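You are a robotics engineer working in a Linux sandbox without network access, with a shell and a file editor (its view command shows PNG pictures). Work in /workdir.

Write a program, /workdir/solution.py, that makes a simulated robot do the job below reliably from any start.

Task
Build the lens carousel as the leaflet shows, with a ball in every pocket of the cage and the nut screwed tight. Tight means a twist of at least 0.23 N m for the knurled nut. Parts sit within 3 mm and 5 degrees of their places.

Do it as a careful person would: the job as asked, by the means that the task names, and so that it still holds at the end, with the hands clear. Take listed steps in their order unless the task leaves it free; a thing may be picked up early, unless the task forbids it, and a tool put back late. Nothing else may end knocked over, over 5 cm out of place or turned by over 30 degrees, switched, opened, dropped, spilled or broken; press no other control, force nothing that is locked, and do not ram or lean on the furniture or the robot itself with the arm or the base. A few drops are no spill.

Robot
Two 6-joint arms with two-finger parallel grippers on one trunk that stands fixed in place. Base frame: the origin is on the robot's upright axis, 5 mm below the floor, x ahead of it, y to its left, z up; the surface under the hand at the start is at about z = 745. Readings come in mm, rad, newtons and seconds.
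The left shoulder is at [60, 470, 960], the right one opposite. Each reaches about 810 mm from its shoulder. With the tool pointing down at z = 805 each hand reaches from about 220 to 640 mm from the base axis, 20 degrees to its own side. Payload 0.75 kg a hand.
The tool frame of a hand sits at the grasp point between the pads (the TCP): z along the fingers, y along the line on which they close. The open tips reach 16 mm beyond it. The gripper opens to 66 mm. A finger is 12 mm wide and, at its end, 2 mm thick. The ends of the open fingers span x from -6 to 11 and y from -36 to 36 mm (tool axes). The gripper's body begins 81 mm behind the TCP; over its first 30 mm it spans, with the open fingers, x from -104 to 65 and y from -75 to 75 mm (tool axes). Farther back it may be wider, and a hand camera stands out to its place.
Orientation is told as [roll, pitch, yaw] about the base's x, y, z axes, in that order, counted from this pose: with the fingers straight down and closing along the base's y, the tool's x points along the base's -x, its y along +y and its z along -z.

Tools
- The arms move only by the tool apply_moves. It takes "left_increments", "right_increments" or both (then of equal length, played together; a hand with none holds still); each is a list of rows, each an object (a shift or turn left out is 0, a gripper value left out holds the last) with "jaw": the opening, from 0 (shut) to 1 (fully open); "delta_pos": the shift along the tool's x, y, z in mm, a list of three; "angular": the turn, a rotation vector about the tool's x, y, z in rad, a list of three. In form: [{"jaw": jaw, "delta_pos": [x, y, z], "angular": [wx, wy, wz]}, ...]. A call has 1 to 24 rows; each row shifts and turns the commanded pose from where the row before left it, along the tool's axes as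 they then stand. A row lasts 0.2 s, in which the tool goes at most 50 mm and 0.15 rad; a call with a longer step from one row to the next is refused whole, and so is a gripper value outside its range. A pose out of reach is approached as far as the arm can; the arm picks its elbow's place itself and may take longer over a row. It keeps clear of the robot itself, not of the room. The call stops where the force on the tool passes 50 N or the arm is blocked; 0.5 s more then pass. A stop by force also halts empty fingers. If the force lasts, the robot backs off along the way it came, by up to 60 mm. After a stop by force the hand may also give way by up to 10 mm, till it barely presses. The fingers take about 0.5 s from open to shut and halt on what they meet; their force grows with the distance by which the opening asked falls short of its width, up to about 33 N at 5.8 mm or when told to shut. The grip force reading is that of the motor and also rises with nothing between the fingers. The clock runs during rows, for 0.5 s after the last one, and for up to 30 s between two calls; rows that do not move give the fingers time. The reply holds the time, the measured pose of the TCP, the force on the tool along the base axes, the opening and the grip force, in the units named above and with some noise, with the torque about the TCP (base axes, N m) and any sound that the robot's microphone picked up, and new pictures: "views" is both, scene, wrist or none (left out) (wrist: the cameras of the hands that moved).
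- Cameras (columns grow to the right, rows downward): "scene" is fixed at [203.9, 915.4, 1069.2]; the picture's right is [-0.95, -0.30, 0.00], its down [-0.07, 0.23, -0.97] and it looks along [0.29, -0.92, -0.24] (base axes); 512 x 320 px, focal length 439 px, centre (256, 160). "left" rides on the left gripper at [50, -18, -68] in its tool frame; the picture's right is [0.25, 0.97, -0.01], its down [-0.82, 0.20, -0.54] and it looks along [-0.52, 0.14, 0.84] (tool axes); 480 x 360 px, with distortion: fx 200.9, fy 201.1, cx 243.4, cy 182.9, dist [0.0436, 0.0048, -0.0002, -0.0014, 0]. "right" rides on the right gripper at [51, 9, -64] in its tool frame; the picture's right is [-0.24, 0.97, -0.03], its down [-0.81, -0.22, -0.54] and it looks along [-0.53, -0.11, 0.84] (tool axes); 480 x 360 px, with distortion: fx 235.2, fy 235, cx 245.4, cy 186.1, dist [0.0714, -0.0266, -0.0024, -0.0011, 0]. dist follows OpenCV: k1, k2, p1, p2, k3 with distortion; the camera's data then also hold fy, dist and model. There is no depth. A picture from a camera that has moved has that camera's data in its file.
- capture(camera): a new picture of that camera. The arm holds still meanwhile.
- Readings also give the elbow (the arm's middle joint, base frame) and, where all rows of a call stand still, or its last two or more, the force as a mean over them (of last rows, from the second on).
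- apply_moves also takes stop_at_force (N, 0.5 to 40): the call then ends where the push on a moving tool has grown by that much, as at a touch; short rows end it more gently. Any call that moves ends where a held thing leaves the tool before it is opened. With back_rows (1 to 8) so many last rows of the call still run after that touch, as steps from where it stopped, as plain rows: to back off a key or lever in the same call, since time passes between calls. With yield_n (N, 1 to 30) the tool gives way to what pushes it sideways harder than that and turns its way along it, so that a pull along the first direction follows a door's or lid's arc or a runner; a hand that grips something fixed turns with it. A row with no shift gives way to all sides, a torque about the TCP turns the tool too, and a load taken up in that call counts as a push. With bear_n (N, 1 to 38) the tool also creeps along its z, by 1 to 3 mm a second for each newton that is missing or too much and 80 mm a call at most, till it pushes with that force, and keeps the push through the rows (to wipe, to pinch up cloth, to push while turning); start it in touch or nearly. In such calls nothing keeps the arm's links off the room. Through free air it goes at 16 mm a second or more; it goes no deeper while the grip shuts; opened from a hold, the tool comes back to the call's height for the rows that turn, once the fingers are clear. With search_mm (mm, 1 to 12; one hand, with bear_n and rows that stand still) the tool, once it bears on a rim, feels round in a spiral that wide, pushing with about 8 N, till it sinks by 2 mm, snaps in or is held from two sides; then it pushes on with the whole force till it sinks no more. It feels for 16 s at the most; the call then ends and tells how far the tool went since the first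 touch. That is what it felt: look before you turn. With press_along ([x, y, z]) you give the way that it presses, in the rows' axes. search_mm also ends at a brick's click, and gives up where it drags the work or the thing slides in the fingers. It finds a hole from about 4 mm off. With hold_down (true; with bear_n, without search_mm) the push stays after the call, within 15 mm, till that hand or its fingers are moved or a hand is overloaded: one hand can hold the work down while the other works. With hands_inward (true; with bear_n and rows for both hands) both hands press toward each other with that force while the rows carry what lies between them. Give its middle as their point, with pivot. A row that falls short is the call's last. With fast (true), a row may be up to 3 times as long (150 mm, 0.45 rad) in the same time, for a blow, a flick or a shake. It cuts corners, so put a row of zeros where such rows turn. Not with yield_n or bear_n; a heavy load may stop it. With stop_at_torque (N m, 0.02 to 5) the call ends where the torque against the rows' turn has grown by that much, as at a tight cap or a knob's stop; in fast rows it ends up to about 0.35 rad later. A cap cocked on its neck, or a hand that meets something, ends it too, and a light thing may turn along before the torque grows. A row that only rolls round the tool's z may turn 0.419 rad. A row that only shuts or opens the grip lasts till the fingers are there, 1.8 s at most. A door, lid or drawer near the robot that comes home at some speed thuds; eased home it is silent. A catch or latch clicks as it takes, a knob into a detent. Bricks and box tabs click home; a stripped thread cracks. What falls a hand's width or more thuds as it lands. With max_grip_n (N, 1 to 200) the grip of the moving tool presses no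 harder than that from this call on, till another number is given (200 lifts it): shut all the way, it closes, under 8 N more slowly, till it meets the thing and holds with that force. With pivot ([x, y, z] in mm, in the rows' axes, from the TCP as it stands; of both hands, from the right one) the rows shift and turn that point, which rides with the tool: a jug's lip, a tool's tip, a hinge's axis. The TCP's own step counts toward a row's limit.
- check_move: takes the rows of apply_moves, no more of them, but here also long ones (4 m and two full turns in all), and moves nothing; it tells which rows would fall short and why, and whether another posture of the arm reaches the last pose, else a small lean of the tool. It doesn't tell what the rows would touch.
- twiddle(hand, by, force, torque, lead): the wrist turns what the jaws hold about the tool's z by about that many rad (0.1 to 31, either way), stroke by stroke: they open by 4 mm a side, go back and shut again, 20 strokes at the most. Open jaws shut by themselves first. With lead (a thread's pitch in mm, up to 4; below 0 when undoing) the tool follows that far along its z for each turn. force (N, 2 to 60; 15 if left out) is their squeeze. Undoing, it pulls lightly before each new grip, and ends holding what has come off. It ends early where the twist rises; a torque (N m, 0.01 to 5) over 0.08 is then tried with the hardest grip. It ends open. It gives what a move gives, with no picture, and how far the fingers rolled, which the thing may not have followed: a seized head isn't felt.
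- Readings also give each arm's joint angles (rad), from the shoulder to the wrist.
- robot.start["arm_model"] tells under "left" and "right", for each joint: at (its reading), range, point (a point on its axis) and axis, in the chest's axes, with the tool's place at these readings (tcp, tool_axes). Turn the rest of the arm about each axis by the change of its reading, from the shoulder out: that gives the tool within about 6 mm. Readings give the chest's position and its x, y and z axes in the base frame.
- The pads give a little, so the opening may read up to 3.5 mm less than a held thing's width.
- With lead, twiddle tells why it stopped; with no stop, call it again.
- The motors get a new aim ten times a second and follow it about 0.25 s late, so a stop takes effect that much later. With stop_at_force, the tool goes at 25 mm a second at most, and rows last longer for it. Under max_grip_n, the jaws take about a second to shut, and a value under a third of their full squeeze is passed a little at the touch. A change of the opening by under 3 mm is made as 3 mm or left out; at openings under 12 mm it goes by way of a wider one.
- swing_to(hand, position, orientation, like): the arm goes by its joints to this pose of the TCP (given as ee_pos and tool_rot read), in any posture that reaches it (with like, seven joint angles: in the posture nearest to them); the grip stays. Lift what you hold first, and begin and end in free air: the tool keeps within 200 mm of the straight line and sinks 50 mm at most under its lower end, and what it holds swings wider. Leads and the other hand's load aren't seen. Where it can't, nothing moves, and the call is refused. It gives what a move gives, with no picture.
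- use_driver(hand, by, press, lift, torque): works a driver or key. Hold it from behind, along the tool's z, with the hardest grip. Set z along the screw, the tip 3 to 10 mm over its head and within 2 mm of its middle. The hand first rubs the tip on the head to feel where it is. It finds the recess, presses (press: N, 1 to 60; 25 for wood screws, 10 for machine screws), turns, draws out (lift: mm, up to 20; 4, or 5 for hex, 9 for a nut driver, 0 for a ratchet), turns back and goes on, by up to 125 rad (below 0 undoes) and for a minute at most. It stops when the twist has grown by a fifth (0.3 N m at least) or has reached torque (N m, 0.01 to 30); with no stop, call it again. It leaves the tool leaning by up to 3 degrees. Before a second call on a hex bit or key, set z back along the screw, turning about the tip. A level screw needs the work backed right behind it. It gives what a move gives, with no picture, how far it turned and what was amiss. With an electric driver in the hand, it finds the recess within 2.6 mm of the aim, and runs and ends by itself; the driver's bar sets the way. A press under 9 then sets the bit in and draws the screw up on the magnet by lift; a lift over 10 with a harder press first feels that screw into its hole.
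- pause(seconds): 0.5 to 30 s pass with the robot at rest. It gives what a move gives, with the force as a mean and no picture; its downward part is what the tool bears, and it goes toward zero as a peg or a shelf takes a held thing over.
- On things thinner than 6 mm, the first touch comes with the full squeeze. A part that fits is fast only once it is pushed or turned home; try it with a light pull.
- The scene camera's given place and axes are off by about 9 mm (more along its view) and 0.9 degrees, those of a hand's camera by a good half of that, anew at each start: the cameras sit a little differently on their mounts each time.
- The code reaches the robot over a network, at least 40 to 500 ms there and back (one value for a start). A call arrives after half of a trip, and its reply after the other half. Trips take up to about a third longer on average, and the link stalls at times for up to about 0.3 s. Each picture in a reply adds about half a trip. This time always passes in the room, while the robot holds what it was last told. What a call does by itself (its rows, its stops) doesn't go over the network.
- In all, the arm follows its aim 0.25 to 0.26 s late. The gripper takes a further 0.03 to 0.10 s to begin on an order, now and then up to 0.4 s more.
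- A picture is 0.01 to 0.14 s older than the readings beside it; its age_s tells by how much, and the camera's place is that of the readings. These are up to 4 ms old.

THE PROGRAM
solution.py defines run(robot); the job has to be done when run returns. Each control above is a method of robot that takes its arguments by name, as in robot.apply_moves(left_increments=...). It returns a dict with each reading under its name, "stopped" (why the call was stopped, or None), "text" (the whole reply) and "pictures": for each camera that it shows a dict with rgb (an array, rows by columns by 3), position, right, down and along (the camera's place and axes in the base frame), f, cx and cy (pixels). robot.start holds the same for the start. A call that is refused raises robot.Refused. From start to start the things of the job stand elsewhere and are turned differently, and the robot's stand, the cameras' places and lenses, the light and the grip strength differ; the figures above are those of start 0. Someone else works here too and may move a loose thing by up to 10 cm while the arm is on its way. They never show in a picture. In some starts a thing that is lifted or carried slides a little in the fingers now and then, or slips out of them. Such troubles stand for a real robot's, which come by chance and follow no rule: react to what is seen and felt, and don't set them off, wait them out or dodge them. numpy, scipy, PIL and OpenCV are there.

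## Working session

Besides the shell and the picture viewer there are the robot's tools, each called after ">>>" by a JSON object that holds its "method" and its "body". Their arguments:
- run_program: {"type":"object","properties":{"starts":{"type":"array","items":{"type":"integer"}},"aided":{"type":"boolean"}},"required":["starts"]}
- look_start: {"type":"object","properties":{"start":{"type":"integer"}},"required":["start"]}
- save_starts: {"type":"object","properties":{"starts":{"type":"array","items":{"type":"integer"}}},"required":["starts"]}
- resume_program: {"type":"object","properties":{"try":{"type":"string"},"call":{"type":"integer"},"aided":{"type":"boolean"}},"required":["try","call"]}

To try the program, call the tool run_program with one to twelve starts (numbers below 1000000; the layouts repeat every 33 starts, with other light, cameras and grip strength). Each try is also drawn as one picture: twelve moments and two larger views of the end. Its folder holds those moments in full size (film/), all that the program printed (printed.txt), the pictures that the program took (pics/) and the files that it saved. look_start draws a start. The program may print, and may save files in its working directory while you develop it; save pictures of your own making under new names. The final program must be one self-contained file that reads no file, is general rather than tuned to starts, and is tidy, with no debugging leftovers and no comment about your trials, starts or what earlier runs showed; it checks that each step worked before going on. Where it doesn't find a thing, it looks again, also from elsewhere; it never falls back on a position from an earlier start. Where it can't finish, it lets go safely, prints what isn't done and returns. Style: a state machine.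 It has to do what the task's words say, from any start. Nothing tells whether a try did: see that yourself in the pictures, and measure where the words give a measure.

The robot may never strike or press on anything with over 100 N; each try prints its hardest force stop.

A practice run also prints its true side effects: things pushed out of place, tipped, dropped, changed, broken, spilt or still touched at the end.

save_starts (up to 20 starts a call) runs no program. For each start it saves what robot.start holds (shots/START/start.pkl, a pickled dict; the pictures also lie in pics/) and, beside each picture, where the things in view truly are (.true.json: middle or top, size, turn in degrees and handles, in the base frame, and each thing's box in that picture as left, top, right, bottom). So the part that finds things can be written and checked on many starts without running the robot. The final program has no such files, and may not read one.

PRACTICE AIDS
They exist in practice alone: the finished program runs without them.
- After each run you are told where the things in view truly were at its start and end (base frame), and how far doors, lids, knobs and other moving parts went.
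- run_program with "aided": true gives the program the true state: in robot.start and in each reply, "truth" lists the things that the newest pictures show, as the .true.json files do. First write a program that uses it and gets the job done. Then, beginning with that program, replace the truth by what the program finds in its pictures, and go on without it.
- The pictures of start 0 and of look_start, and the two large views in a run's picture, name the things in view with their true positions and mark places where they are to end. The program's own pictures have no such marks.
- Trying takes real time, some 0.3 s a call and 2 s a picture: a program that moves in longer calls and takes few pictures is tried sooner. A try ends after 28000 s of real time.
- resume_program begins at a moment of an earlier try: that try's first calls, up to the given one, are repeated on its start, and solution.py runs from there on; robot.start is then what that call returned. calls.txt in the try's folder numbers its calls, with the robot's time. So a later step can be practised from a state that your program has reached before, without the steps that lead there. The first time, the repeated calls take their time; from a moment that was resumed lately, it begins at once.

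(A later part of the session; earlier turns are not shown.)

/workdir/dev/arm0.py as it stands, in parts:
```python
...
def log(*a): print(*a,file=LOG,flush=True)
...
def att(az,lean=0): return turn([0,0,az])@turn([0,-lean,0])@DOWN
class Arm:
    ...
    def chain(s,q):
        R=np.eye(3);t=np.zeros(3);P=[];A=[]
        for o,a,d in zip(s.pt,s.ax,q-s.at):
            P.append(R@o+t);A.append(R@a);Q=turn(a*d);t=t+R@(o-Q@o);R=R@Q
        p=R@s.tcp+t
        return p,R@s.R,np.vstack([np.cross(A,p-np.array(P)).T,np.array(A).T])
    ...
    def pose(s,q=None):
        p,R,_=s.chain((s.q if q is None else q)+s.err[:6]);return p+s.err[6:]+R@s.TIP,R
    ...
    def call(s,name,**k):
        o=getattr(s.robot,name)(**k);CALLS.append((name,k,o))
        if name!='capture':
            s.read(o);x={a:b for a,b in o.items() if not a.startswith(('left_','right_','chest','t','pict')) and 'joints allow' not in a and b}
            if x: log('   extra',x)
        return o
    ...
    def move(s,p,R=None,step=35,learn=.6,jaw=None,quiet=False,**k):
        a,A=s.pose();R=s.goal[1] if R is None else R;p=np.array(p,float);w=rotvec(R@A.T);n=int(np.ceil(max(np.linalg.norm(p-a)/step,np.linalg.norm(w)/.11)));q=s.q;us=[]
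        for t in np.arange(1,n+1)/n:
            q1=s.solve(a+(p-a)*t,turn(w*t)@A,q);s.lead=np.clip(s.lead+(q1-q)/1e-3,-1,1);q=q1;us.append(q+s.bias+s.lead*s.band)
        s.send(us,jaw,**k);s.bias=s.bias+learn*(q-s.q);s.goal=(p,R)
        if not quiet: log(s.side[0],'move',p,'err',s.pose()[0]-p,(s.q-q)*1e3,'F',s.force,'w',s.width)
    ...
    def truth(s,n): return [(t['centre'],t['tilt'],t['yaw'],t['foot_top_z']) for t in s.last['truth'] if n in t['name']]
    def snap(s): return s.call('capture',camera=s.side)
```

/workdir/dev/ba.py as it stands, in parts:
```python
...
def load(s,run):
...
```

```bash
cd /workdir; grep -n capture runs/008_start4/calls.txt | tr '\n' ';' | cut -c1-400; cat dev/arm0.py > solution.py; cat >> solution.py <<'E'
def run(robot):
    log('arm_model' in robot.start)
    robot.start['arm_model']=pickle.load(open('/workdir/shots/4/start.pkl','rb'))['arm_model']
    a=Arm(robot,'right');a.err=np.r_[np.array([1.7,0,-.5,-5,-1.3,2.2])/100,-3.6,2,-.3]
    s=167/170;Z=741;B=np.array([428,-30,Z]);V=lambda z:np.array([0,0,z])
    def settle(a,p,tol=.8):
        for i in range(4):
            a.move(p,quiet=True,learn=.3)
            e=a.pose()[0]-p
            if np.hypot(*e[:2])<tol and abs(e[2])<2:break
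    try:
        R=att(.87);top=B+V((83.5+21)*s)-[1,.3,0]
        for off,k in(((0,0),{}),((2,0),{}),((0,0),dict(search_mm=4)),((2,0),dict(search_mm=4)),((-2,1),dict(search_mm=4)),((0,-3),dict(search_mm=5)),((2,2),dict(search_mm=5)),((-1,-1),dict(search_mm=3))):
            p=a.pose()[0];a.move([*p[:2],top[2]+12],R,step=10,learn=.8);settle(a,top+[*off,5]);log('start',a.pose()[0]-top,a.truth('bush'),a.last['time'])
            t=time.time();o=a.call('apply_moves',right_increments=[{}]*2,bear_n=3,**k);log('end',a.pose()[0]-top,a.force,a.truth('bush'),a.truth('base')[0][0],o['time'],time.time()-t)
            a.aim=a.chain(a.q)[:2]
        a.snap()
    finally: pickle.dump(CALLS,open('log.pkl','wb'))
E
```

```text
4:4 6.5 s capture;10:10 13.2 s capture;12:12 15.4 s capture;20:20 22.5 s capture;23:23 28.9 s capture;26:26 32.6 s capture;29:29 36.6 s capture;37:37 45.1 s capture;47:47 55.4 s capture;51:51 67.9 s capture;54:54 71.1 s capture;57:57 75.6 s capture;63:63 82.3 s capture;73:73 93.0 s capture;79:79 98.1 s capture;82:82 105.2 s capture;85:85 108.5 s capture;87:87 110.2 s capture;92:92 118.2 s capture;
```

>>> {"method": "resume_program", "body": {"try": "008_start4", "call": 38, "aided": true}}

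```text
start 4: the program ran to its end; ended at 149 s after 42 calls; force stops 0; side effects: table bush is still touched; picture: runs/009_start4/film.png
truly, at the start (base frame, mm): spindle base middle [428.0, -30.0, 782.0], turned -87.0 degrees; grooved race middle [438.0, -224.0, 760.0], turned 79.0 degrees; bronze bush middle [307.0, -267.0, 771.0], turned 121.0 degrees; ball cage middle [422.0, -400.0, 756.0], turned 171.0 degrees; steel ball middle [398.0, 155.0, 758.0], turned 91.0 degrees; steel ball middle [562.0, 79.0, 758.0], turned -178.0 degrees; steel ball middle [360.0, 240.0, 758.0], turned 33.0 degrees; steel ball middle [591.0, 200.0, 758.0], turned 92.0 degrees; steel ball middle [342.0, 135.0, 758.0], turned -36.0 degrees; steel ball middle [428.0, 121.0, 763.0], turned -21.0 degrees; steel ball middle [374.0, 314.0, 762.0], turned -175.0 degrees; steel ball middle [431.0, 222.0, 758.0], turned -41.0 degrees; steel ball middle [364.0, 205.0, 758.0], turned 61.0 degrees; thrust disc middle [317.0, -166.0, 755.0], turned 32.0 degrees; acacia platter middle [549.0, 339.0, 762.0], turned 133.0 degrees; knurled nut middle [357.0, -281.0, 758.0], turned 37.0 degrees
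truly, at the end (base frame, mm): spindle base middle [427.0, -30.0, 782.0], turned -87.0 degrees; grooved race middle [428.0, -29.0, 760.0], turned 77.0 degrees; bronze bush middle [427.0, -29.0, 816.0], turned 119.0 degrees; ball cage middle [422.0, -400.0, 756.0], turned 171.0 degrees; steel ball middle [398.0, 155.0, 758.0], turned 91.0 degrees; steel ball middle [562.0, 79.0, 758.0], turned -178.0 degrees; steel ball middle [360.0, 240.0, 758.0], turned 33.0 degrees; steel ball middle [591.0, 200.0, 758.0], turned 92.0 degrees; steel ball middle [342.0, 135.0, 758.0], turned -36.0 degrees; steel ball middle [428.0, 121.0, 763.0], turned -21.0 degrees; steel ball middle [374.0, 314.0, 762.0], turned -175.0 degrees; steel ball middle [431.0, 222.0, 758.0], turned -41.0 degrees; steel ball middle [364.0, 205.0, 758.0], turned 61.0 degrees; thrust disc middle [317.0, -166.0, 755.0], turned 32.0 degrees; acacia platter middle [549.0, 339.0, 762.0], turned 133.0 degrees; knurled nut middle [357.0, -281.0, 758.0], turned 37.0 degrees
```

```bash
cd /workdir; cat runs/009*/log.txt | grep -v "r move" | sed 's/  */ /g' | cut -c1-420
```

```text
True
start [-0.6 -0.1 5. ] [([428.0, -30.0, 849.0], 0, 120.0, [827.0, 870.0])] 50.3
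end [1.3 1.2 7. ] [-0.6 -0.7 1.1] [([429.0, -28.0, 851.0], 1, 120.0, [829.0, 872.0])] [428.0, -30.0, 782.0] 51.4 0.941796064376831
start [ 1.7 -0.8 5.5] [([430.0, -30.0, 849.0], 0, 120.0, [828.0, 871.0])] 56.0
end [ 2.1 -0.3 4.2] [-0.1 0.5 0.5] [([430.0, -30.0, 848.0], 0, 120.0, [826.0, 869.0])] [428.0, -30.0, 782.0] 57.1 0.8547530174255371
start [-0.2 -0.7 4.8] [([428.0, -30.0, 848.0], 0, 120.0, [827.0, 870.0])] 61.0
end [ -0.3 0.3 -56.9] [-2. -4.1 1.3] [([428.0, -29.0, 787.0], 0, 119.0, [766.0, 808.0])] [428.0, -30.0, 782.0] 72.9 14.282960891723633
start [ 0.8 -0.4 -0.5] [([429.0, -30.0, 843.0], 1, 119.0, [821.0, 865.0])] 78.8
 extra {'stopped': 'stopped in row 2 (right hand): it sank and bears again, or is held from two sides; the commanded pose is now the measured one', 'stopped in row 2 (right hand)': 'it sank and bears again, or is held from two sides; the commanded pose is now the measured one'}
end [ -0.1 0. -33.1] [-4.3 -4.1 -2.9] [([428.0, -29.0, 811.0], 2, 119.0, [789.0, 832.0])] [428.0, -30.0, 782.0] 84.3 8.733483791351318
start [-1.6 0.8 6.3] [([426.0, -29.0, 850.0], 1, 119.0, [829.0, 872.0])] 89.0
 extra {'stopped': 'stopped in row 2 (right hand): it sank and bears again, or is held from two sides; the commanded pose is now the measured one', 'stopped in row 2 (right hand)': 'it sank and bears again, or is held from two sides; the commanded pose is now the measured one'}
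end [ -0.9 -0.4 -59. ] [ 2. 0.7 -0.8] [([427.0, -30.0, 785.0], 0, 119.0, [764.0, 806.0])] [427.0, -30.0, 782.0] 103.9 21.102457523345947
start [ 0.4 -1.7 6.7] [([429.0, -31.0, 850.0], 1, 119.0, [829.0, 872.0])] 110.0
 extra {'stopped': 'stopped in row 2 (right hand): it sank and bears again, or is held from two sides; the commanded pose is now the measured one', 'stopped in row 2 (right hand)': 'it sank and bears again, or is held from two sides; the commanded pose is now the measured one'}
end [ -0.2 0.5 -40.2] [-2.5 -1.6 -0.4] [([428.0, -29.0, 804.0], 1, 119.0, [782.0, 825.0])] [428.0, -30.0, 782.0] 120.6 14.805684804916382
start [2.3 1.5 2.6] [([430.0, -28.0, 846.0], 2, 118.0, [825.0, 868.0])] 126.2
end [ -0.5 -0.1 -58. ] [-1.2 -1.9 1. ] [([427.0, -30.0, 786.0], 1, 119.0, [764.0, 807.0])] [428.0, -30.0, 782.0] 138.5 16.27854061126709
start [-1.2 -0.3 3.3] [([427.0, -30.0, 847.0], 2, 118.0, [825.0, 869.0])] 141.5
 extra {'stopped': 'stopped in row 2 (right hand): it sank and bears again, or is held from two sides; the commanded pose is now the measured one', 'stopped in row 2 (right hand)': 'it sank and bears again, or is held from two sides; the commanded pose is now the measured one'}
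end [ -0.4 0.4 -27.8] [-2.9 -2.6 0.2] [([427.0, -29.0, 816.0], 1, 119.0, [794.0, 837.0])] [427.0, -30.0, 782.0] 148.5 9.492262601852417
```

```bash
cd /workdir && ls && wc -l dev/*.py
```

```text
dev
pics
runs
shots
solution.py
start0
tmp
   58 dev/arm0.py
   99 dev/ba.py
   35 dev/base0.py
   66 dev/fing.py
   28 dev/kin.py
   16 dev/mont.py
   15 dev/tr.py
   20 dev/v0.py
  337 total
```

```bash
cd /workdir && cat dev/arm0.py dev/v0.py dev/tr.py dev/mont.py
```

```text
import numpy as np, cv2, pickle, time, os, sys
from scipy.spatial.transform import Rotation
np.set_printoptions(precision=1,suppress=True,linewidth=200)
LOG=open('log.txt','w'); CALLS=[]
def log(*a): print(*a,file=LOG,flush=True)
DOWN=np.diag([-1.,1,-1]); UP=np.array([0,0,1.]); JOINTS=[0,1,3,4,5,6]
def turn(v): return cv2.Rodrigues(np.asarray(v,float))[0]
def rotvec(R): return Rotation.from_matrix(R).as_rotvec()
def att(az,lean=0): return turn([0,0,az])@turn([0,-lean,0])@DOWN
class Arm:
    def __init__(s,robot,side):
        s.robot=robot;s.side=side;st=robot.start;m=st['arm_model'][side];c=np.array(st['chest position'])
        s.at=np.array(m['at'])[JOINTS];s.pt=np.array(m['point'])[JOINTS]+c;s.ax=np.array(m['axis'])[JOINTS];s.ax/=np.linalg.norm(s.ax,axis=1)[:,None]
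        s.tcp=np.array(m['tcp'])+c;s.R=Rotation.from_matrix(np.array(m['tool_axes']).T).as_matrix()
        s.err=np.zeros(9);s.read(st);s.aim=s.chain(s.q)[:2];s.band=np.array([2,14,7,3,5,5])*1e-3;s.bias=np.array([0,-5,0,-4,0,2])*1e-3;s.lead=np.zeros(6)
    def chain(s,q):
        R=np.eye(3);t=np.zeros(3);P=[];A=[]
        for o,a,d in zip(s.pt,s.ax,q-s.at):
            P.append(R@o+t);A.append(R@a);Q=turn(a*d);t=t+R@(o-Q@o);R=R@Q
        p=R@s.tcp+t
        return p,R@s.R,np.vstack([np.cross(A,p-np.array(P)).T,np.array(A).T])
    TIP=np.array([2.8,0,16])
    def pose(s,q=None):
        p,R,_=s.chain((s.q if q is None else q)+s.err[:6]);return p+s.err[6:]+R@s.TIP,R
    def solve(s,p,R,q):
        q=q+s.err[:6];p=p-s.err[6:]-R@s.TIP
        for i in range(30):
            a,A,J=s.chain(q);d=np.linalg.solve(J,np.r_[p-a,rotvec(R@A.T)]);q=q+d*min(1,.3/(abs(d).max()+1e-9));q[2]=max(q[2],.3)
            if abs(d).max()<1e-6: return q-s.err[:6]
        raise ValueError('reach')
    def read(s,o):
        s.last=o;h=s.side;q=np.array(o[h+'_joint angles'])[JOINTS];a,A,J=s.chain(q)
        R=Rotation.from_euler('xyz',o[h+'_tool_rot']).as_matrix()@DOWN;w=np.r_[[1/.1]*3,[1/5e-4]*3];J=J*w[:,None]
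        s.q=q+np.linalg.solve(J.T@J+np.eye(6)/5e-4**2,J.T@(w*np.r_[o[h+'_ee_pos']-a,rotvec(R@A.T)]));s.width=o[h+'_grip_width'];s.force=np.array(o[h+'_force'])
    def call(s,name,**k):
        o=getattr(s.robot,name)(**k);CALLS.append((name,k,o))
        if name!='capture':
            s.read(o);x={a:b for a,b in o.items() if not a.startswith(('left_','right_','chest','t','pict')) and 'joints allow' not in a and b}
            if x: log('   extra',x)
        return o
    def send(s,us,jaw=None,**k):
        rows=[]
        for u in us:
            p,R,_=s.chain(u);a,A=s.aim;rows.append({'delta_pos':(A.T@(p-a)).tolist(),'angular':rotvec(A.T@R).tolist()});s.aim=(p,R)
        if jaw is not None: rows[0]['jaw']=jaw
        s.u=us[-1]
        for i in range(0,len(rows),24): o=s.call('apply_moves',**{s.side+'_increments':rows[i:i+24]},**k)
        return o
    def move(s,p,R=None,step=35,learn=.6,jaw=None,quiet=False,**k):
        a,A=s.pose();R=s.goal[1] if R is None else R;p=np.array(p,float);w=rotvec(R@A.T);n=int(np.ceil(max(np.linalg.norm(p-a)/step,np.linalg.norm(w)/.11)));q=s.q;us=[]
        for t in np.arange(1,n+1)/n:
            q1=s.solve(a+(p-a)*t,turn(w*t)@A,q);s.lead=np.clip(s.lead+(q1-q)/1e-3,-1,1);q=q1;us.append(q+s.bias+s.lead*s.band)
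        s.send(us,jaw,**k);s.bias=s.bias+learn*(q-s.q);s.goal=(p,R)
        if not quiet: log(s.side[0],'move',p,'err',s.pose()[0]-p,(s.q-q)*1e3,'F',s.force,'w',s.width)
    def grip(s,j,n=1,**k):
        o=s.call('apply_moves',**{s.side+'_increments':[{'jaw':j}]*n},**k);log('grip',j,s.width,o[s.side+'_finger_force'],s.pose()[0])
    def truth(s,n): return [(t['centre'],t['tilt'],t['yaw'],t['foot_top_z']) for t in s.last['truth'] if n in t['name']]
    def snap(s): return s.call('capture',camera=s.side)
import numpy as np, cv2, pickle
from kin import *
from scipy.ndimage import map_coordinates
class View:
    def __init__(s,pic):
        s.rgb=pic['rgb']; s.f=np.array([pic['f'],pic.get('fy',pic['f'])]); s.c=np.array([pic['cx'],pic['cy']]); s.dist=np.array(pic.get('dist',np.zeros(5)),float)
        s.R=Rot.from_matrix(np.array([pic['right'],pic['down'],pic['along']]).T).as_matrix(); s.p=np.array(pic['position'],float)
        s.L=cv2.GaussianBlur(np.log(s.rgb.astype(np.float32)+25),(0,0),.7)
        s.lin=cv2.GaussianBlur(s.rgb.astype(np.float32),(0,0),.7)
    def project(s,X):
        z=np.maximum(X[...,2],1.); x=X[...,0]/z;y=X[...,1]/z; r=np.minimum(x*x+y*y,2.6); k1,k2,p1,p2,k3=s.dist
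        g=1+r*(k1+r*(k2+r*k3))
        return np.stack([x*g+2*p1*x*y+p2*(r+2*x*x),y*g+p1*(r+2*y*y)+2*p2*x*y],-1)*s.f+s.c
    def rays(s,px):
        K=np.array([[s.f[0],0,s.c[0]],[0,s.f[1],s.c[1]],[0,0,1]])
        u=cv2.undistortPoints(np.array(px,float).reshape(-1,1,2),K,s.dist).reshape(-1,2)
        return np.c_[u,np.ones(len(u))]
def sample(im,px):
    sh=px.shape[:-1]; p=px.reshape(-1,sh[-1],2).astype(np.float32)
    return cv2.remap(im,p,None,cv2.INTER_LINEAR,borderMode=cv2.BORDER_REPLICATE).reshape(sh+im.shape[2:])
import json,glob,pickle
import numpy as np
def truth(s):
    out={}
    for c in ('scene','right','left'):
        for t in json.load(open(f'/workdir/shots/{s}/pics/000_{c}.true.json'))['things']:
            out[(t['name'],tuple(t['centre']))]=t
    return list(out.values())
if __name__=='__main__':
  for s in range(33):
    T=truth(s)
    print('==',s, sum(t['name']=='steel ball' for t in T),'balls', [ (t['size'][0]) for t in T if t['name']=='steel ball'][:1], sorted(int(t['foot_top_z'][0]) for t in T if t['name']=='steel ball'))
    if s<9:
      for t in T:
        if t['name']!='steel ball': print('  ',t['name'],t['centre'],t['size'],t['tilt'],t['foot_top_z'],{k:v for k,v in t.items() if k not in('name','centre','size','yaw','tilt','foot_top_z','box')})
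import cv2,sys,numpy as np
def mont(ims,cols,out,scale=1,labels=None):
    ims=[cv2.imread(i) if isinstance(i,str) else i for i in ims]
    if scale!=1: ims=[cv2.resize(i,None,fx=scale,fy=scale,interpolation=cv2.INTER_CUBIC if scale>1 else cv2.INTER_AREA) for i in ims]
    h=max(i.shape[0] for i in ims);w=max(i.shape[1] for i in ims)
    rows=(len(ims)+cols-1)//cols
    M=np.zeros((rows*h,cols*w,3),np.uint8)
    for k,i in enumerate(ims):
        i=i.copy()
        if i.ndim==2: i=cv2.cvtColor(i,cv2.COLOR_GRAY2BGR)
        if labels: cv2.putText(i,str(labels[k]),(3,14),0,0.5,(0,255,255),1)
        M[k//cols*h:k//cols*h+i.shape[0],k%cols*w:k%cols*w+i.shape[1]]=i
    cv2.imwrite(out,M)
if __name__=='__main__':
    fs=sys.argv[4:]
    mont(fs,int(sys.argv[2]),sys.argv[1],float(sys.argv[3]),[f.split('/')[-1][:-4] for f in fs])
```

```bash
cd /workdir && cat dev/fing.py dev/ba.py dev/kin.py; cat solution.py | tail -40
```

```text
import sys;sys.path.insert(0,'/workdir/dev')
from v0 import *
from scipy.optimize import least_squares
from mont import mont
np.set_printoptions(precision=2,suppress=True,linewidth=200)
def outline(m,w):
    P=[];T=[];S=[]
    for i,sg in enumerate((-1,1)):
        xa,ta,xb,xc,tc,xd,y0,yd=m[:8]+np.r_[m[8]*sg,0,m[9]*sg,m[10]*sg,0,m[11]*sg,0,0]
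        A=np.array([xa,sg*(w/2+ta),16]);A2=np.array([xa,sg*(w/2+y0),16]);B=np.array([xb,sg*(w/2+y0),16]);C=np.array([xc,sg*(w/2+tc),-20]);D=np.array([xd,sg*(w/2+yd),-20])
        for a,b,t in((C,A,np.linspace(0,.92,20)),(A2,B,np.linspace(.2,.8,8)),(B,D,np.linspace(.05,1,20))):
            P.append(a+np.outer(t,b-a));T.append(np.tile((b-a)/np.linalg.norm(b-a),(len(t),1))*sg)
    return np.vstack(P),np.vstack(T)
def proj(d,x,P): return d['v'].project((P-d['c']-x[:3])@(rv(x[3:]/100)@d['R']))
def nrm(d,x,P,T):
    u=proj(d,x,P);t=proj(d,x,P+T*.1)-u;t/=np.linalg.norm(t,axis=1)[:,None]
    return u,np.c_[-t[:,1],t[:,0]]
def edges(d,x,m,k):
    P,T=outline(m,d['w']);u,n=nrm(d,x,P,T)
    o=np.arange(-k,k+.01,.25); pr=sample(d['g'],u[:,None]+n[:,None]*(o[:,None]+.7))-sample(d['g'],u[:,None]+n[:,None]*(o[:,None]-.7))
    j=pr.argmax(1); wt=np.clip(pr.max(1)/15,0,1)*(j>0)*(j<len(o)-1)*(u[:,0]>3)*(u[:,0]<476)*(u[:,1]<356)
    W=np.clip(pr-.7*pr.max(1)[:,None],0,None)+1e-9
    return u+n*((W*o).sum(1)/W.sum(1))[:,None],n,wt
def mk(pic,st,h):
    v=View(pic); p=np.array(st[h+'_ee_pos']);R=rot(st[h+'_tool_rot'])
    return dict(v=v,c=R.T@(v.p-p),R=R.T@v.R,w=st[h+'_grip_width'],g=v.lin.mean(2),l=v.L.mean(2))
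if __name__=='__main__':
  m=np.array([7,1,-2,17,10,-8,0,1,0,0,0,0],float)
  D=[]
  for s in range(33):
    st=pickle.load(open(f'shots/{s}/start.pkl','rb'))
    for h in('left','right'):
        d=mk(st['pictures'][h],st,h)
        P,T=outline(m,d['w']);u,n=nrm(d,np.zeros(6),P,T)
        G=np.stack(np.meshgrid(*[np.arange(-12,12.1,1)]*3),-1).reshape(-1,3)
        U=d['v'].project((P[None]-d['c']-G[:,None])@d['R'])
        sc=(np.clip(sample(d['l'],U+2*n)-sample(d['l'],U-2*n),-.3,.4)*(P[:,2]>4)).sum(1)
        d['x']=np.r_[G[sc.argmax()],0,0,0]; d['k']=len(D); D.append(d)
  X=np.array([d['x'] for d in D])
  L=pickle.load(open('runs/004_start0/log.pkl','rb'))
  for i,(n,k,o) in enumerate(L):
    if n=='capture' and k['camera']!='scene':
        h=k['camera'];r=[a[2] for a in L[:i] if a[0]!='capture'][-1]
        if 10<r[h+'_grip_width']<50: d=mk(o['pictures'][h],r,h);d['k']=int(h=='right');D.append(d)
  for it,k in enumerate((12,12,8,5,3,2,2,1.5,1.5)):
    E=[edges(d,X[d['k']],m,k) for d in D]
    def res(z):
        m=z[:12];X=z[12:].reshape(-1,6)
        return [((proj(d,X[d['k']],outline(m,d['w'])[0])-e)*n).sum(1)*w for d,(e,n,w) in zip(D,E)]
    z=np.r_[m,X.ravel()]
    for _ in range(3):
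        r=res(z);r0=np.concatenate(r);J=np.zeros((len(r0),len(z)));N=len(r[0])
        for j in range(12):
            e=z.copy();e[j]+=.01;J[:,j]=(np.concatenate(res(e))-r0)/.01
        for j in range(6):
            e=z.copy();e[12+j::6]+=.01;g=(np.concatenate(res(e))-r0)/.01
            for i,d in enumerate(D): J[i*N:i*N+N,12+6*d['k']+j]=g[i*N:i*N+N]
        w=1/(1+(r0/(k/5))**2)/(k/5)**2; pr=np.r_[np.zeros(12),np.tile([1/9]*3+[1/.4]*3,66)]
        z-=np.linalg.solve(J.T@(J*w[:,None])+np.diag(pr+1e-3),J.T@(w*r0)+pr*z)
    m=z[:12];X=z[12:].reshape(-1,6)
    print(m,np.median(abs(r0)),X.mean(0),X.std(0))
  print(np.array([np.sqrt((a**2).mean()) for a in r]))
  print(X[::2].mean(0),X[1::2].mean(0))
  print(abs(X).max(0),X[:2])
  print('in cam',np.array([d['R'].T@X[d['k'],:3] for d in D[:66]]).std(0))
  pickle.dump((m,X),open('tmp/fing.pkl','wb'))
import sys;sys.path.insert(0,'/workdir/dev')
from fing import *
SH=dict(bR=85,bh=14,oR=33,oh=18,sr=4,sh=83.5,rR=56,rr=34,rh=6,uR=8,ur=4.8,uh=43.5,cR=58,ch=3,cHR=13,cr=8.8,cH=13,dR=56,dh=3,dHR=13,dr=8.8,dH=11.5,pR=85,ph=13,pHR=22,pr=8.8,pH=25.4,wR=14,wr=4.8,wh=3,nR=16,nr=4,nh=16)
def tubes(n,S):
    return {'base':[(S['bR'],0,0,S['bh']),(S['oR'],0,S['bh'],S['oh']),(S['sr'],0,S['oh'],S['sh'])],'race':[(S['rR'],S['rr'],0,S['rh'])],'bush':[(S['uR'],S['ur'],0,S['uh'])],
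    'cage':[(S['cR'],S['cr'],0,S['ch']),(S['cHR'],S['cr'],S['ch'],S['cH'])],'disc':[(S['dR'],S['dr'],0,S['dh']),(S['dHR'],S['dr'],S['dh'],S['dH'])],
    'platter':[(S['pR'],S['pr'],0,S['ph']),(S['pHR'],S['pr'],S['ph'],S['pH'])],'washer':[(S['wR'],S['wr'],0,S['wh'])],'nut':[(S['nR'],S['nr'],0,S['nh'])]}[n]
def model(n,S,eye):
    P=[];T=[];tb=tubes(n,S);t0=tubes(n,SH)
    for i,(R,r,z0,z1) in enumerate(tb):
        for rad,z,r0 in [(R,z0,t0[i][0]),(R,z1,t0[i][0])]+([(r,z1,t0[i][1])] if r and i==len(tb)-1 else []):
            a=np.linspace(0,2*np.pi,int(16+r0*.8),endpoint=False)
            P.append(np.c_[rad*np.cos(a),rad*np.sin(a),a*0+z]);T.append(np.c_[-np.sin(a),np.cos(a),a*0])
        if t0[i][3]-t0[i][2]>15:
            for sg in(-1,1):
                a=np.arctan2(eye[1],eye[0])+sg*np.arccos(min(1,R/np.hypot(*eye[:2])));z=np.linspace(z0,z1,14)[1:-1]
                P.append(np.c_[z*0+R*np.cos(a),z*0+R*np.sin(a),z]);T.append(np.tile([0,0,1.],(len(z),1)))
    return np.vstack(P),np.vstack(T)
def hidden(P,eye,tb):
    d=eye-P;out=np.zeros(len(P),bool)
    for R,r,z0,z1 in tb:
        t0=np.clip((z0+.1-P[:,2])/d[:,2],0,1);t1=np.clip((z1-.1-P[:,2])/d[:,2],0,1)
        tm=np.clip(-(P[:,:2]*d[:,:2]).sum(1)/(d[:,:2]**2).sum(1),t0,t1)
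        rad=lambda t:np.hypot(*(P[:,:2]+t[:,None]*d[:,:2]).T)
        out|=(t1>t0)&(rad(tm)<R-.1)&(np.maximum(rad(t0),rad(t1))>r+.1)
    return out
def fmask(d,x):
    M=np.zeros((360,480),np.uint8)
    for sg in(-1,1):
        V=np.array([(7.6,2.2,16),(7.6,0,16),(-2,0,16),(-2,2,16),(15,18,-20),(15,3.5,-20),(-15,3.5,-20),(-15,18,-20),(-29,7,-58),(24,32,-45),(24,6,-45)],float);V[:,1]=sg*(V[:,1]+d['w']/2)
        cv2.fillConvexPoly(M,cv2.convexHull(proj(d,x,V).astype(np.int32)),1)
    M=cv2.dilate(M,np.ones((11,11)));M[:3]=M[-3:]=1;M[:,:3]=M[:,-3:]=1
    return M
CH=np.array([[1/3,1/3,1/3],[1.4,-1.4,0],[.8,.8,-1.6]],np.float32)
def load(s,run):
    m,X=pickle.load(open('tmp/fing.pkl','rb'));L=pickle.load(open(f'runs/{run}_start{s}/log.pkl','rb'));D=[];O={}
    for i,(n,k,o) in enumerate(L):
        if n=='capture':
            for t in o['truth']:
                nm=t['name'].split()[-1]
                if nm!='ball':O[nm]=np.r_[t['centre'][:2],t['foot_top_z'][0]]
                if nm=='base':sc=t['size'][0]/170
            h=k['camera'];r=L[i-1][2];d=mk(o['pictures'][h],r,h);x=X[2*s+(h=='right')]
            d.update(h=h,mask=fmask(d,x),cc=d['c']+x[:3],RR=rv(x[3:]/100)@d['R'],p=np.array(r[h+'_ee_pos']),T=rot(r[h+'_tool_rot']),q=np.array(r[h+'_joint angles'])[J6],F=d['v'].L@CH.T,e=np.zeros(6),wr=np.r_[r[h+'_force'],r[h+'_ft_torque']]);D.append(d)
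    return D,O,sc
def cam(d,e):
    T=rv(e[3:]/100)@d['T'];return d['p']+e[:3]+T@d['cc'],T@d['RR']
def world(d,O,sc,S,eye,vis=False):
    M=[model(n,S,(eye-p)/sc) for n,p in O.items()];P=np.vstack([m[0]*sc+p for m,p in zip(M,O.values())])
    if not vis: return P
    ok=np.ones(len(P),bool)
    for n,p in O.items(): ok&=~hidden((P-p)/sc,(eye-p)/sc,tubes(n,S))
    return P,np.vstack([m[1] for m in M]),ok
def match(d,O,sc,S,k):
    c,R=cam(d,d['e']);P,T,ok=world(d,O,sc,S,c,True);v=d['v'];u=v.project((P-c)@R);t=v.project((P+.1*T-c)@R)-u;t/=np.linalg.norm(t,axis=1)[:,None]+1e-9;n=np.c_[-t[:,1],t[:,0]]
    ok&=(sample(d['mask'],u[None])[0]==0)&(((P-c)@R)[:,2]>30)
    u,n,t=u[ok],n[ok],t[ok];d.update(ok=ok,u=u,n=n,eye=c,P=P[ok])
    if k==0 or not len(u): d.update(ed=u,wt=np.zeros(len(u)));return
    o=np.arange(-k,k+.01,.25);U=u[:,None]+n[:,None]*o[:,None]
    g=np.linalg.norm(sum(sample(d['F'],U+.7*n[:,None]+a*t[:,None])-sample(d['F'],U-.7*n[:,None]+a*t[:,None]) for a in(-1.5,0,1.5))/3,axis=2)
    pk=g*np.c_[np.zeros(len(g)),(g[:,1:-1]>=g[:,:-2])&(g[:,1:-1]>=g[:,2:]),np.zeros(len(g))]
    j=(pk*np.exp(-(o/k)**2)).argmax(1);d.update(ed=u+n*o[j][:,None],wt=np.clip(pk[np.arange(len(g)),j]/.12,0,1)**2)
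def resid(d,e,P):
    c,R=cam(d,e);return ((d['v'].project((P-c)@R)-d['ed'])*d['n']).sum(1)
if __name__=='__main__':
  for s in map(int,sys.argv[1:]):
    D,O,sc=load(s,'005');S=dict(SH)
    for d in D:
        match(d,O,sc,S,0)
    D=[d for d in D if len(d['u'])>150]
    for d in D:
        c,R=cam(d,d['e']);G=np.stack(np.meshgrid(np.arange(-14,14.1,.8),np.arange(-14,14.1,.8),np.arange(-8,8.1,2)),-1).reshape(-1,3)@R.T
        U=d['v'].project(np.einsum('ni,gij->gnj',d['P'][::2]-c,rv(G/100)@R));n=d['n'][::2]
        g=G[(np.minimum(np.linalg.norm(sample(d['F'],U+2*n)-sample(d['F'],U-2*n),axis=2),.4)*(sample(d['mask'],U)==0)).sum(1).argmax()]
        a=d['T']@d['cc'];d['e']=np.r_[a-rv(g/100)@a,g]
    keys=[k for k in S if k not in('bR','sh','rh','uh','cH','dH','pH','wh','nh','pR')];names=list(O);O0=dict(O)
    for it,k in enumerate((10,8,6,5,4,3,3,3,2.5,2,2,2,2)):
        ng=len(keys)+3*len(names);N=ng+6*len(D);H=np.zeros((N,N));b=np.zeros(N);rr=[]
        for i,d in enumerate(D):
            match(d,O,sc,S,k);r=resid(d,d['e'],d['P']);J=np.zeros((len(r),N));rr.append(r)
            if it>3:
              for j,key in enumerate(keys):J[:,j]=(resid(d,d['e'],world(d,O,sc,{**S,key:S[key]+.01},d['eye'])[d['ok']])-r)/.01
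              for j,n in enumerate(names):
                for a in range(3):J[:,len(keys)+3*j+a]=(resid(d,d['e'],world(d,{**O,n:O[n]+.01*np.eye(3)[a]},sc,S,d['eye'])[d['ok']])-r)/.01
            for a in range(6):J[:,ng+6*i+a]=(resid(d,d['e']+.01*np.eye(6)[a],d['P'])-r)/.01
            w=d['wt']/(1+(r/(k/4))**2);H+=J.T@(J*w[:,None]);b+=J.T@(w*r)
        z=np.r_[[S[k]-SH[k] for k in keys],np.ravel([O[n]-O0[n] for n in names]),np.ravel([d['e'] for d in D])];pr=np.r_[[.1]*len(keys),[30]*(3*len(names)),[.003]*(6*len(D))]
        dz=-np.linalg.solve(H+np.diag(pr),b+pr*z);sd=np.sqrt(np.diag(np.linalg.inv(H+np.diag(pr))))
        for j,key in enumerate(keys):S[key]+=dz[j]
        for j,n in enumerate(names):O[n]=O[n]+dz[len(keys)+3*j:][:3]
        for i,d in enumerate(D):d['e']=d['e']+dz[ng+6*i:][:6];d['sd']=sd[ng+6*i:][:6];d['res']=np.median(abs(rr[i]))
    print(s,sc,np.median(abs(np.concatenate(rr))),' '.join(f'{k}={v:.1f}' for k,v in S.items()))
    ims=[]
    for d in D:
        im=cv2.resize(d['v'].rgb[:,:,::-1],None,fx=2,fy=2,interpolation=cv2.INTER_CUBIC)
        for a in d['u']:cv2.circle(im,tuple(np.round(a*2+.5).astype(int)),1,(255,0,255),-1)
        ims.append(im)
    mont([ims[i] for i in(2,8,17,-3)],2,f'tmp/ba{s}.png',.8)
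    pickle.dump([{k:d[k] for k in('h','q','p','T','e','sd','res','wr')} for d in D],open(f'tmp/ba{s}.pkl','wb'))
import numpy as np
from scipy.spatial.transform import Rotation as Rot
R0=np.diag([-1.,1,-1])
def rot(rpy): return Rot.from_euler('xyz',rpy).as_matrix()@R0
def rv(v): return Rot.from_rotvec(v).as_matrix()
def lg(R): return Rot.from_matrix(R).as_rotvec()
J6=[0,1,3,4,5,6]
class Kin:
    def __init__(s,start,h):
        m=start['arm_model'][h]; s.c=np.array(start['chest position'])
        s.at=np.array(m['at'])[J6]; s.pt=np.array(m['point'])[J6]+s.c; s.ax=np.array(m['axis'])[J6]; s.ax/=np.linalg.norm(s.ax,axis=1)[:,None]
        s.tcp=np.array(m['tcp'])+s.c; s.R=Rot.from_matrix(np.array(m['tool_axes']).T).as_matrix()
    def fk(s,q):
        R=np.eye(3);t=np.zeros(3);P=[];A=[]
        for i in range(6):
            P.append(R@s.pt[i]+t);A.append(R@s.ax[i])
            Q=rv(s.ax[i]*(q[i]-s.at[i])); t=t+R@(s.pt[i]-Q@s.pt[i]); R=R@Q
        p=R@s.tcp+t
        J=np.array([np.r_[np.cross(a,p-o),a] for a,o in zip(A,P)]).T
        s.P=np.array(P);s.A=np.array(A)
        return p,R@s.R,J
    def ik(s,p,R,q):
        q=q.copy()
        for i in range(30):
            a,A,J=s.fk(q); e=np.r_[p-a,lg(R@A.T)]
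            q+=np.linalg.solve(J,e)
            if abs(e).max()<1e-6:break
        return q
        if name!='capture':
            s.read(o);x={a:b for a,b in o.items() if not a.startswith(('left_','right_','chest','t','pict')) and 'joints allow' not in a and b}
            if x: log('   extra',x)
        return o
    def send(s,us,jaw=None,**k):
        rows=[]
        for u in us:
            p,R,_=s.chain(u);a,A=s.aim;rows.append({'delta_pos':(A.T@(p-a)).tolist(),'angular':rotvec(A.T@R).tolist()});s.aim=(p,R)
        if jaw is not None: rows[0]['jaw']=jaw
        s.u=us[-1]
        for i in range(0,len(rows),24): o=s.call('apply_moves',**{s.side+'_increments':rows[i:i+24]},**k)
        return o
    def move(s,p,R=None,step=35,learn=.6,jaw=None,quiet=False,**k):
        a,A=s.pose();R=s.goal[1] if R is None else R;p=np.array(p,float);w=rotvec(R@A.T);n=int(np.ceil(max(np.linalg.norm(p-a)/step,np.linalg.norm(w)/.11)));q=s.q;us=[]
        for t in np.arange(1,n+1)/n:
            q1=s.solve(a+(p-a)*t,turn(w*t)@A,q);s.lead=np.clip(s.lead+(q1-q)/1e-3,-1,1);q=q1;us.append(q+s.bias+s.lead*s.band)
        s.send(us,jaw,**k);s.bias=s.bias+learn*(q-s.q);s.goal=(p,R)
        if not quiet: log(s.side[0],'move',p,'err',s.pose()[0]-p,(s.q-q)*1e3,'F',s.force,'w',s.width)
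    def grip(s,j,n=1,**k):
        o=s.call('apply_moves',**{s.side+'_increments':[{'jaw':j}]*n},**k);log('grip',j,s.width,o[s.side+'_finger_force'],s.pose()[0])
    def truth(s,n): return [(t['centre'],t['tilt'],t['yaw'],t['foot_top_z']) for t in s.last['truth'] if n in t['name']]
    def snap(s): return s.call('capture',camera=s.side)
def run(robot):
    log('arm_model' in robot.start)
    robot.start['arm_model']=pickle.load(open('/workdir/shots/4/start.pkl','rb'))['arm_model']
    a=Arm(robot,'right');a.err=np.r_[np.array([1.7,0,-.5,-5,-1.3,2.2])/100,-3.6,2,-.3]
    s=167/170;Z=741;B=np.array([428,-30,Z]);V=lambda z:np.array([0,0,z])
    def settle(a,p,tol=.8):
        for i in range(4):
            a.move(p,quiet=True,learn=.3)
            e=a.pose()[0]-p
            if np.hypot(*e[:2])<tol and abs(e[2])<2:break
    try:
        R=att(.87);top=B+V((83.5+21)*s)-[1,.3,0]
        for off,k in(((0,0),{}),((2,0),{}),((0,0),dict(search_mm=4)),((2,0),dict(search_mm=4)),((-2,1),dict(search_mm=4)),((0,-3),dict(search_mm=5)),((2,2),dict(search_mm=5)),((-1,-1),dict(search_mm=3))):
            p=a.pose()[0];a.move([*p[:2],top[2]+12],R,step=10,learn=.8);settle(a,top+[*off,5]);log('start',a.pose()[0]-top,a.truth('bush'),a.last['time'])
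            t=time.time();o=a.call('apply_moves',right_increments=[{}]*2,bear_n=3,**k);log('end',a.pose()[0]-top,a.force,a.truth('bush'),a.truth('base')[0][0],o['time'],time.time()-t)
            a.aim=a.chain(a.q)[:2]
        a.snap()
    finally: pickle.dump(CALLS,open('log.pkl','wb'))
```

```bash
cd /workdir && python dev/mont.py tmp/m.png 3 1 start0/pics/000_scene.png start0/pics/000_left.png start0/pics/000_right.png; ls runs; ls runs/008_start4 runs/008_start4/pics | head -40
```

```text
002_start1
004_start0
005_start1
005_start3
005_start4
006_start4
007_start4
008_start4
009_start4
runs/008_start4:
calls.txt
film
film.png
log.pkl
log.txt
pics
printed.txt
solution.py

runs/008_start4/pics:
000_left.json
000_left.png
000_right.json
000_right.png
000_scene.json
000_scene.png
005_right.json
005_right.png
012_right.json
012_right.png
014_right.json
014_right.png
023_right.json
023_right.png
027_right.json
027_right.png
030_right.json
030_right.png
034_right.json
034_right.png
043_right.json
043_right.png
055_right.json
055_right.png
061_right.json
061_right.png
065_right.json
065_right.png
068_right.json
```

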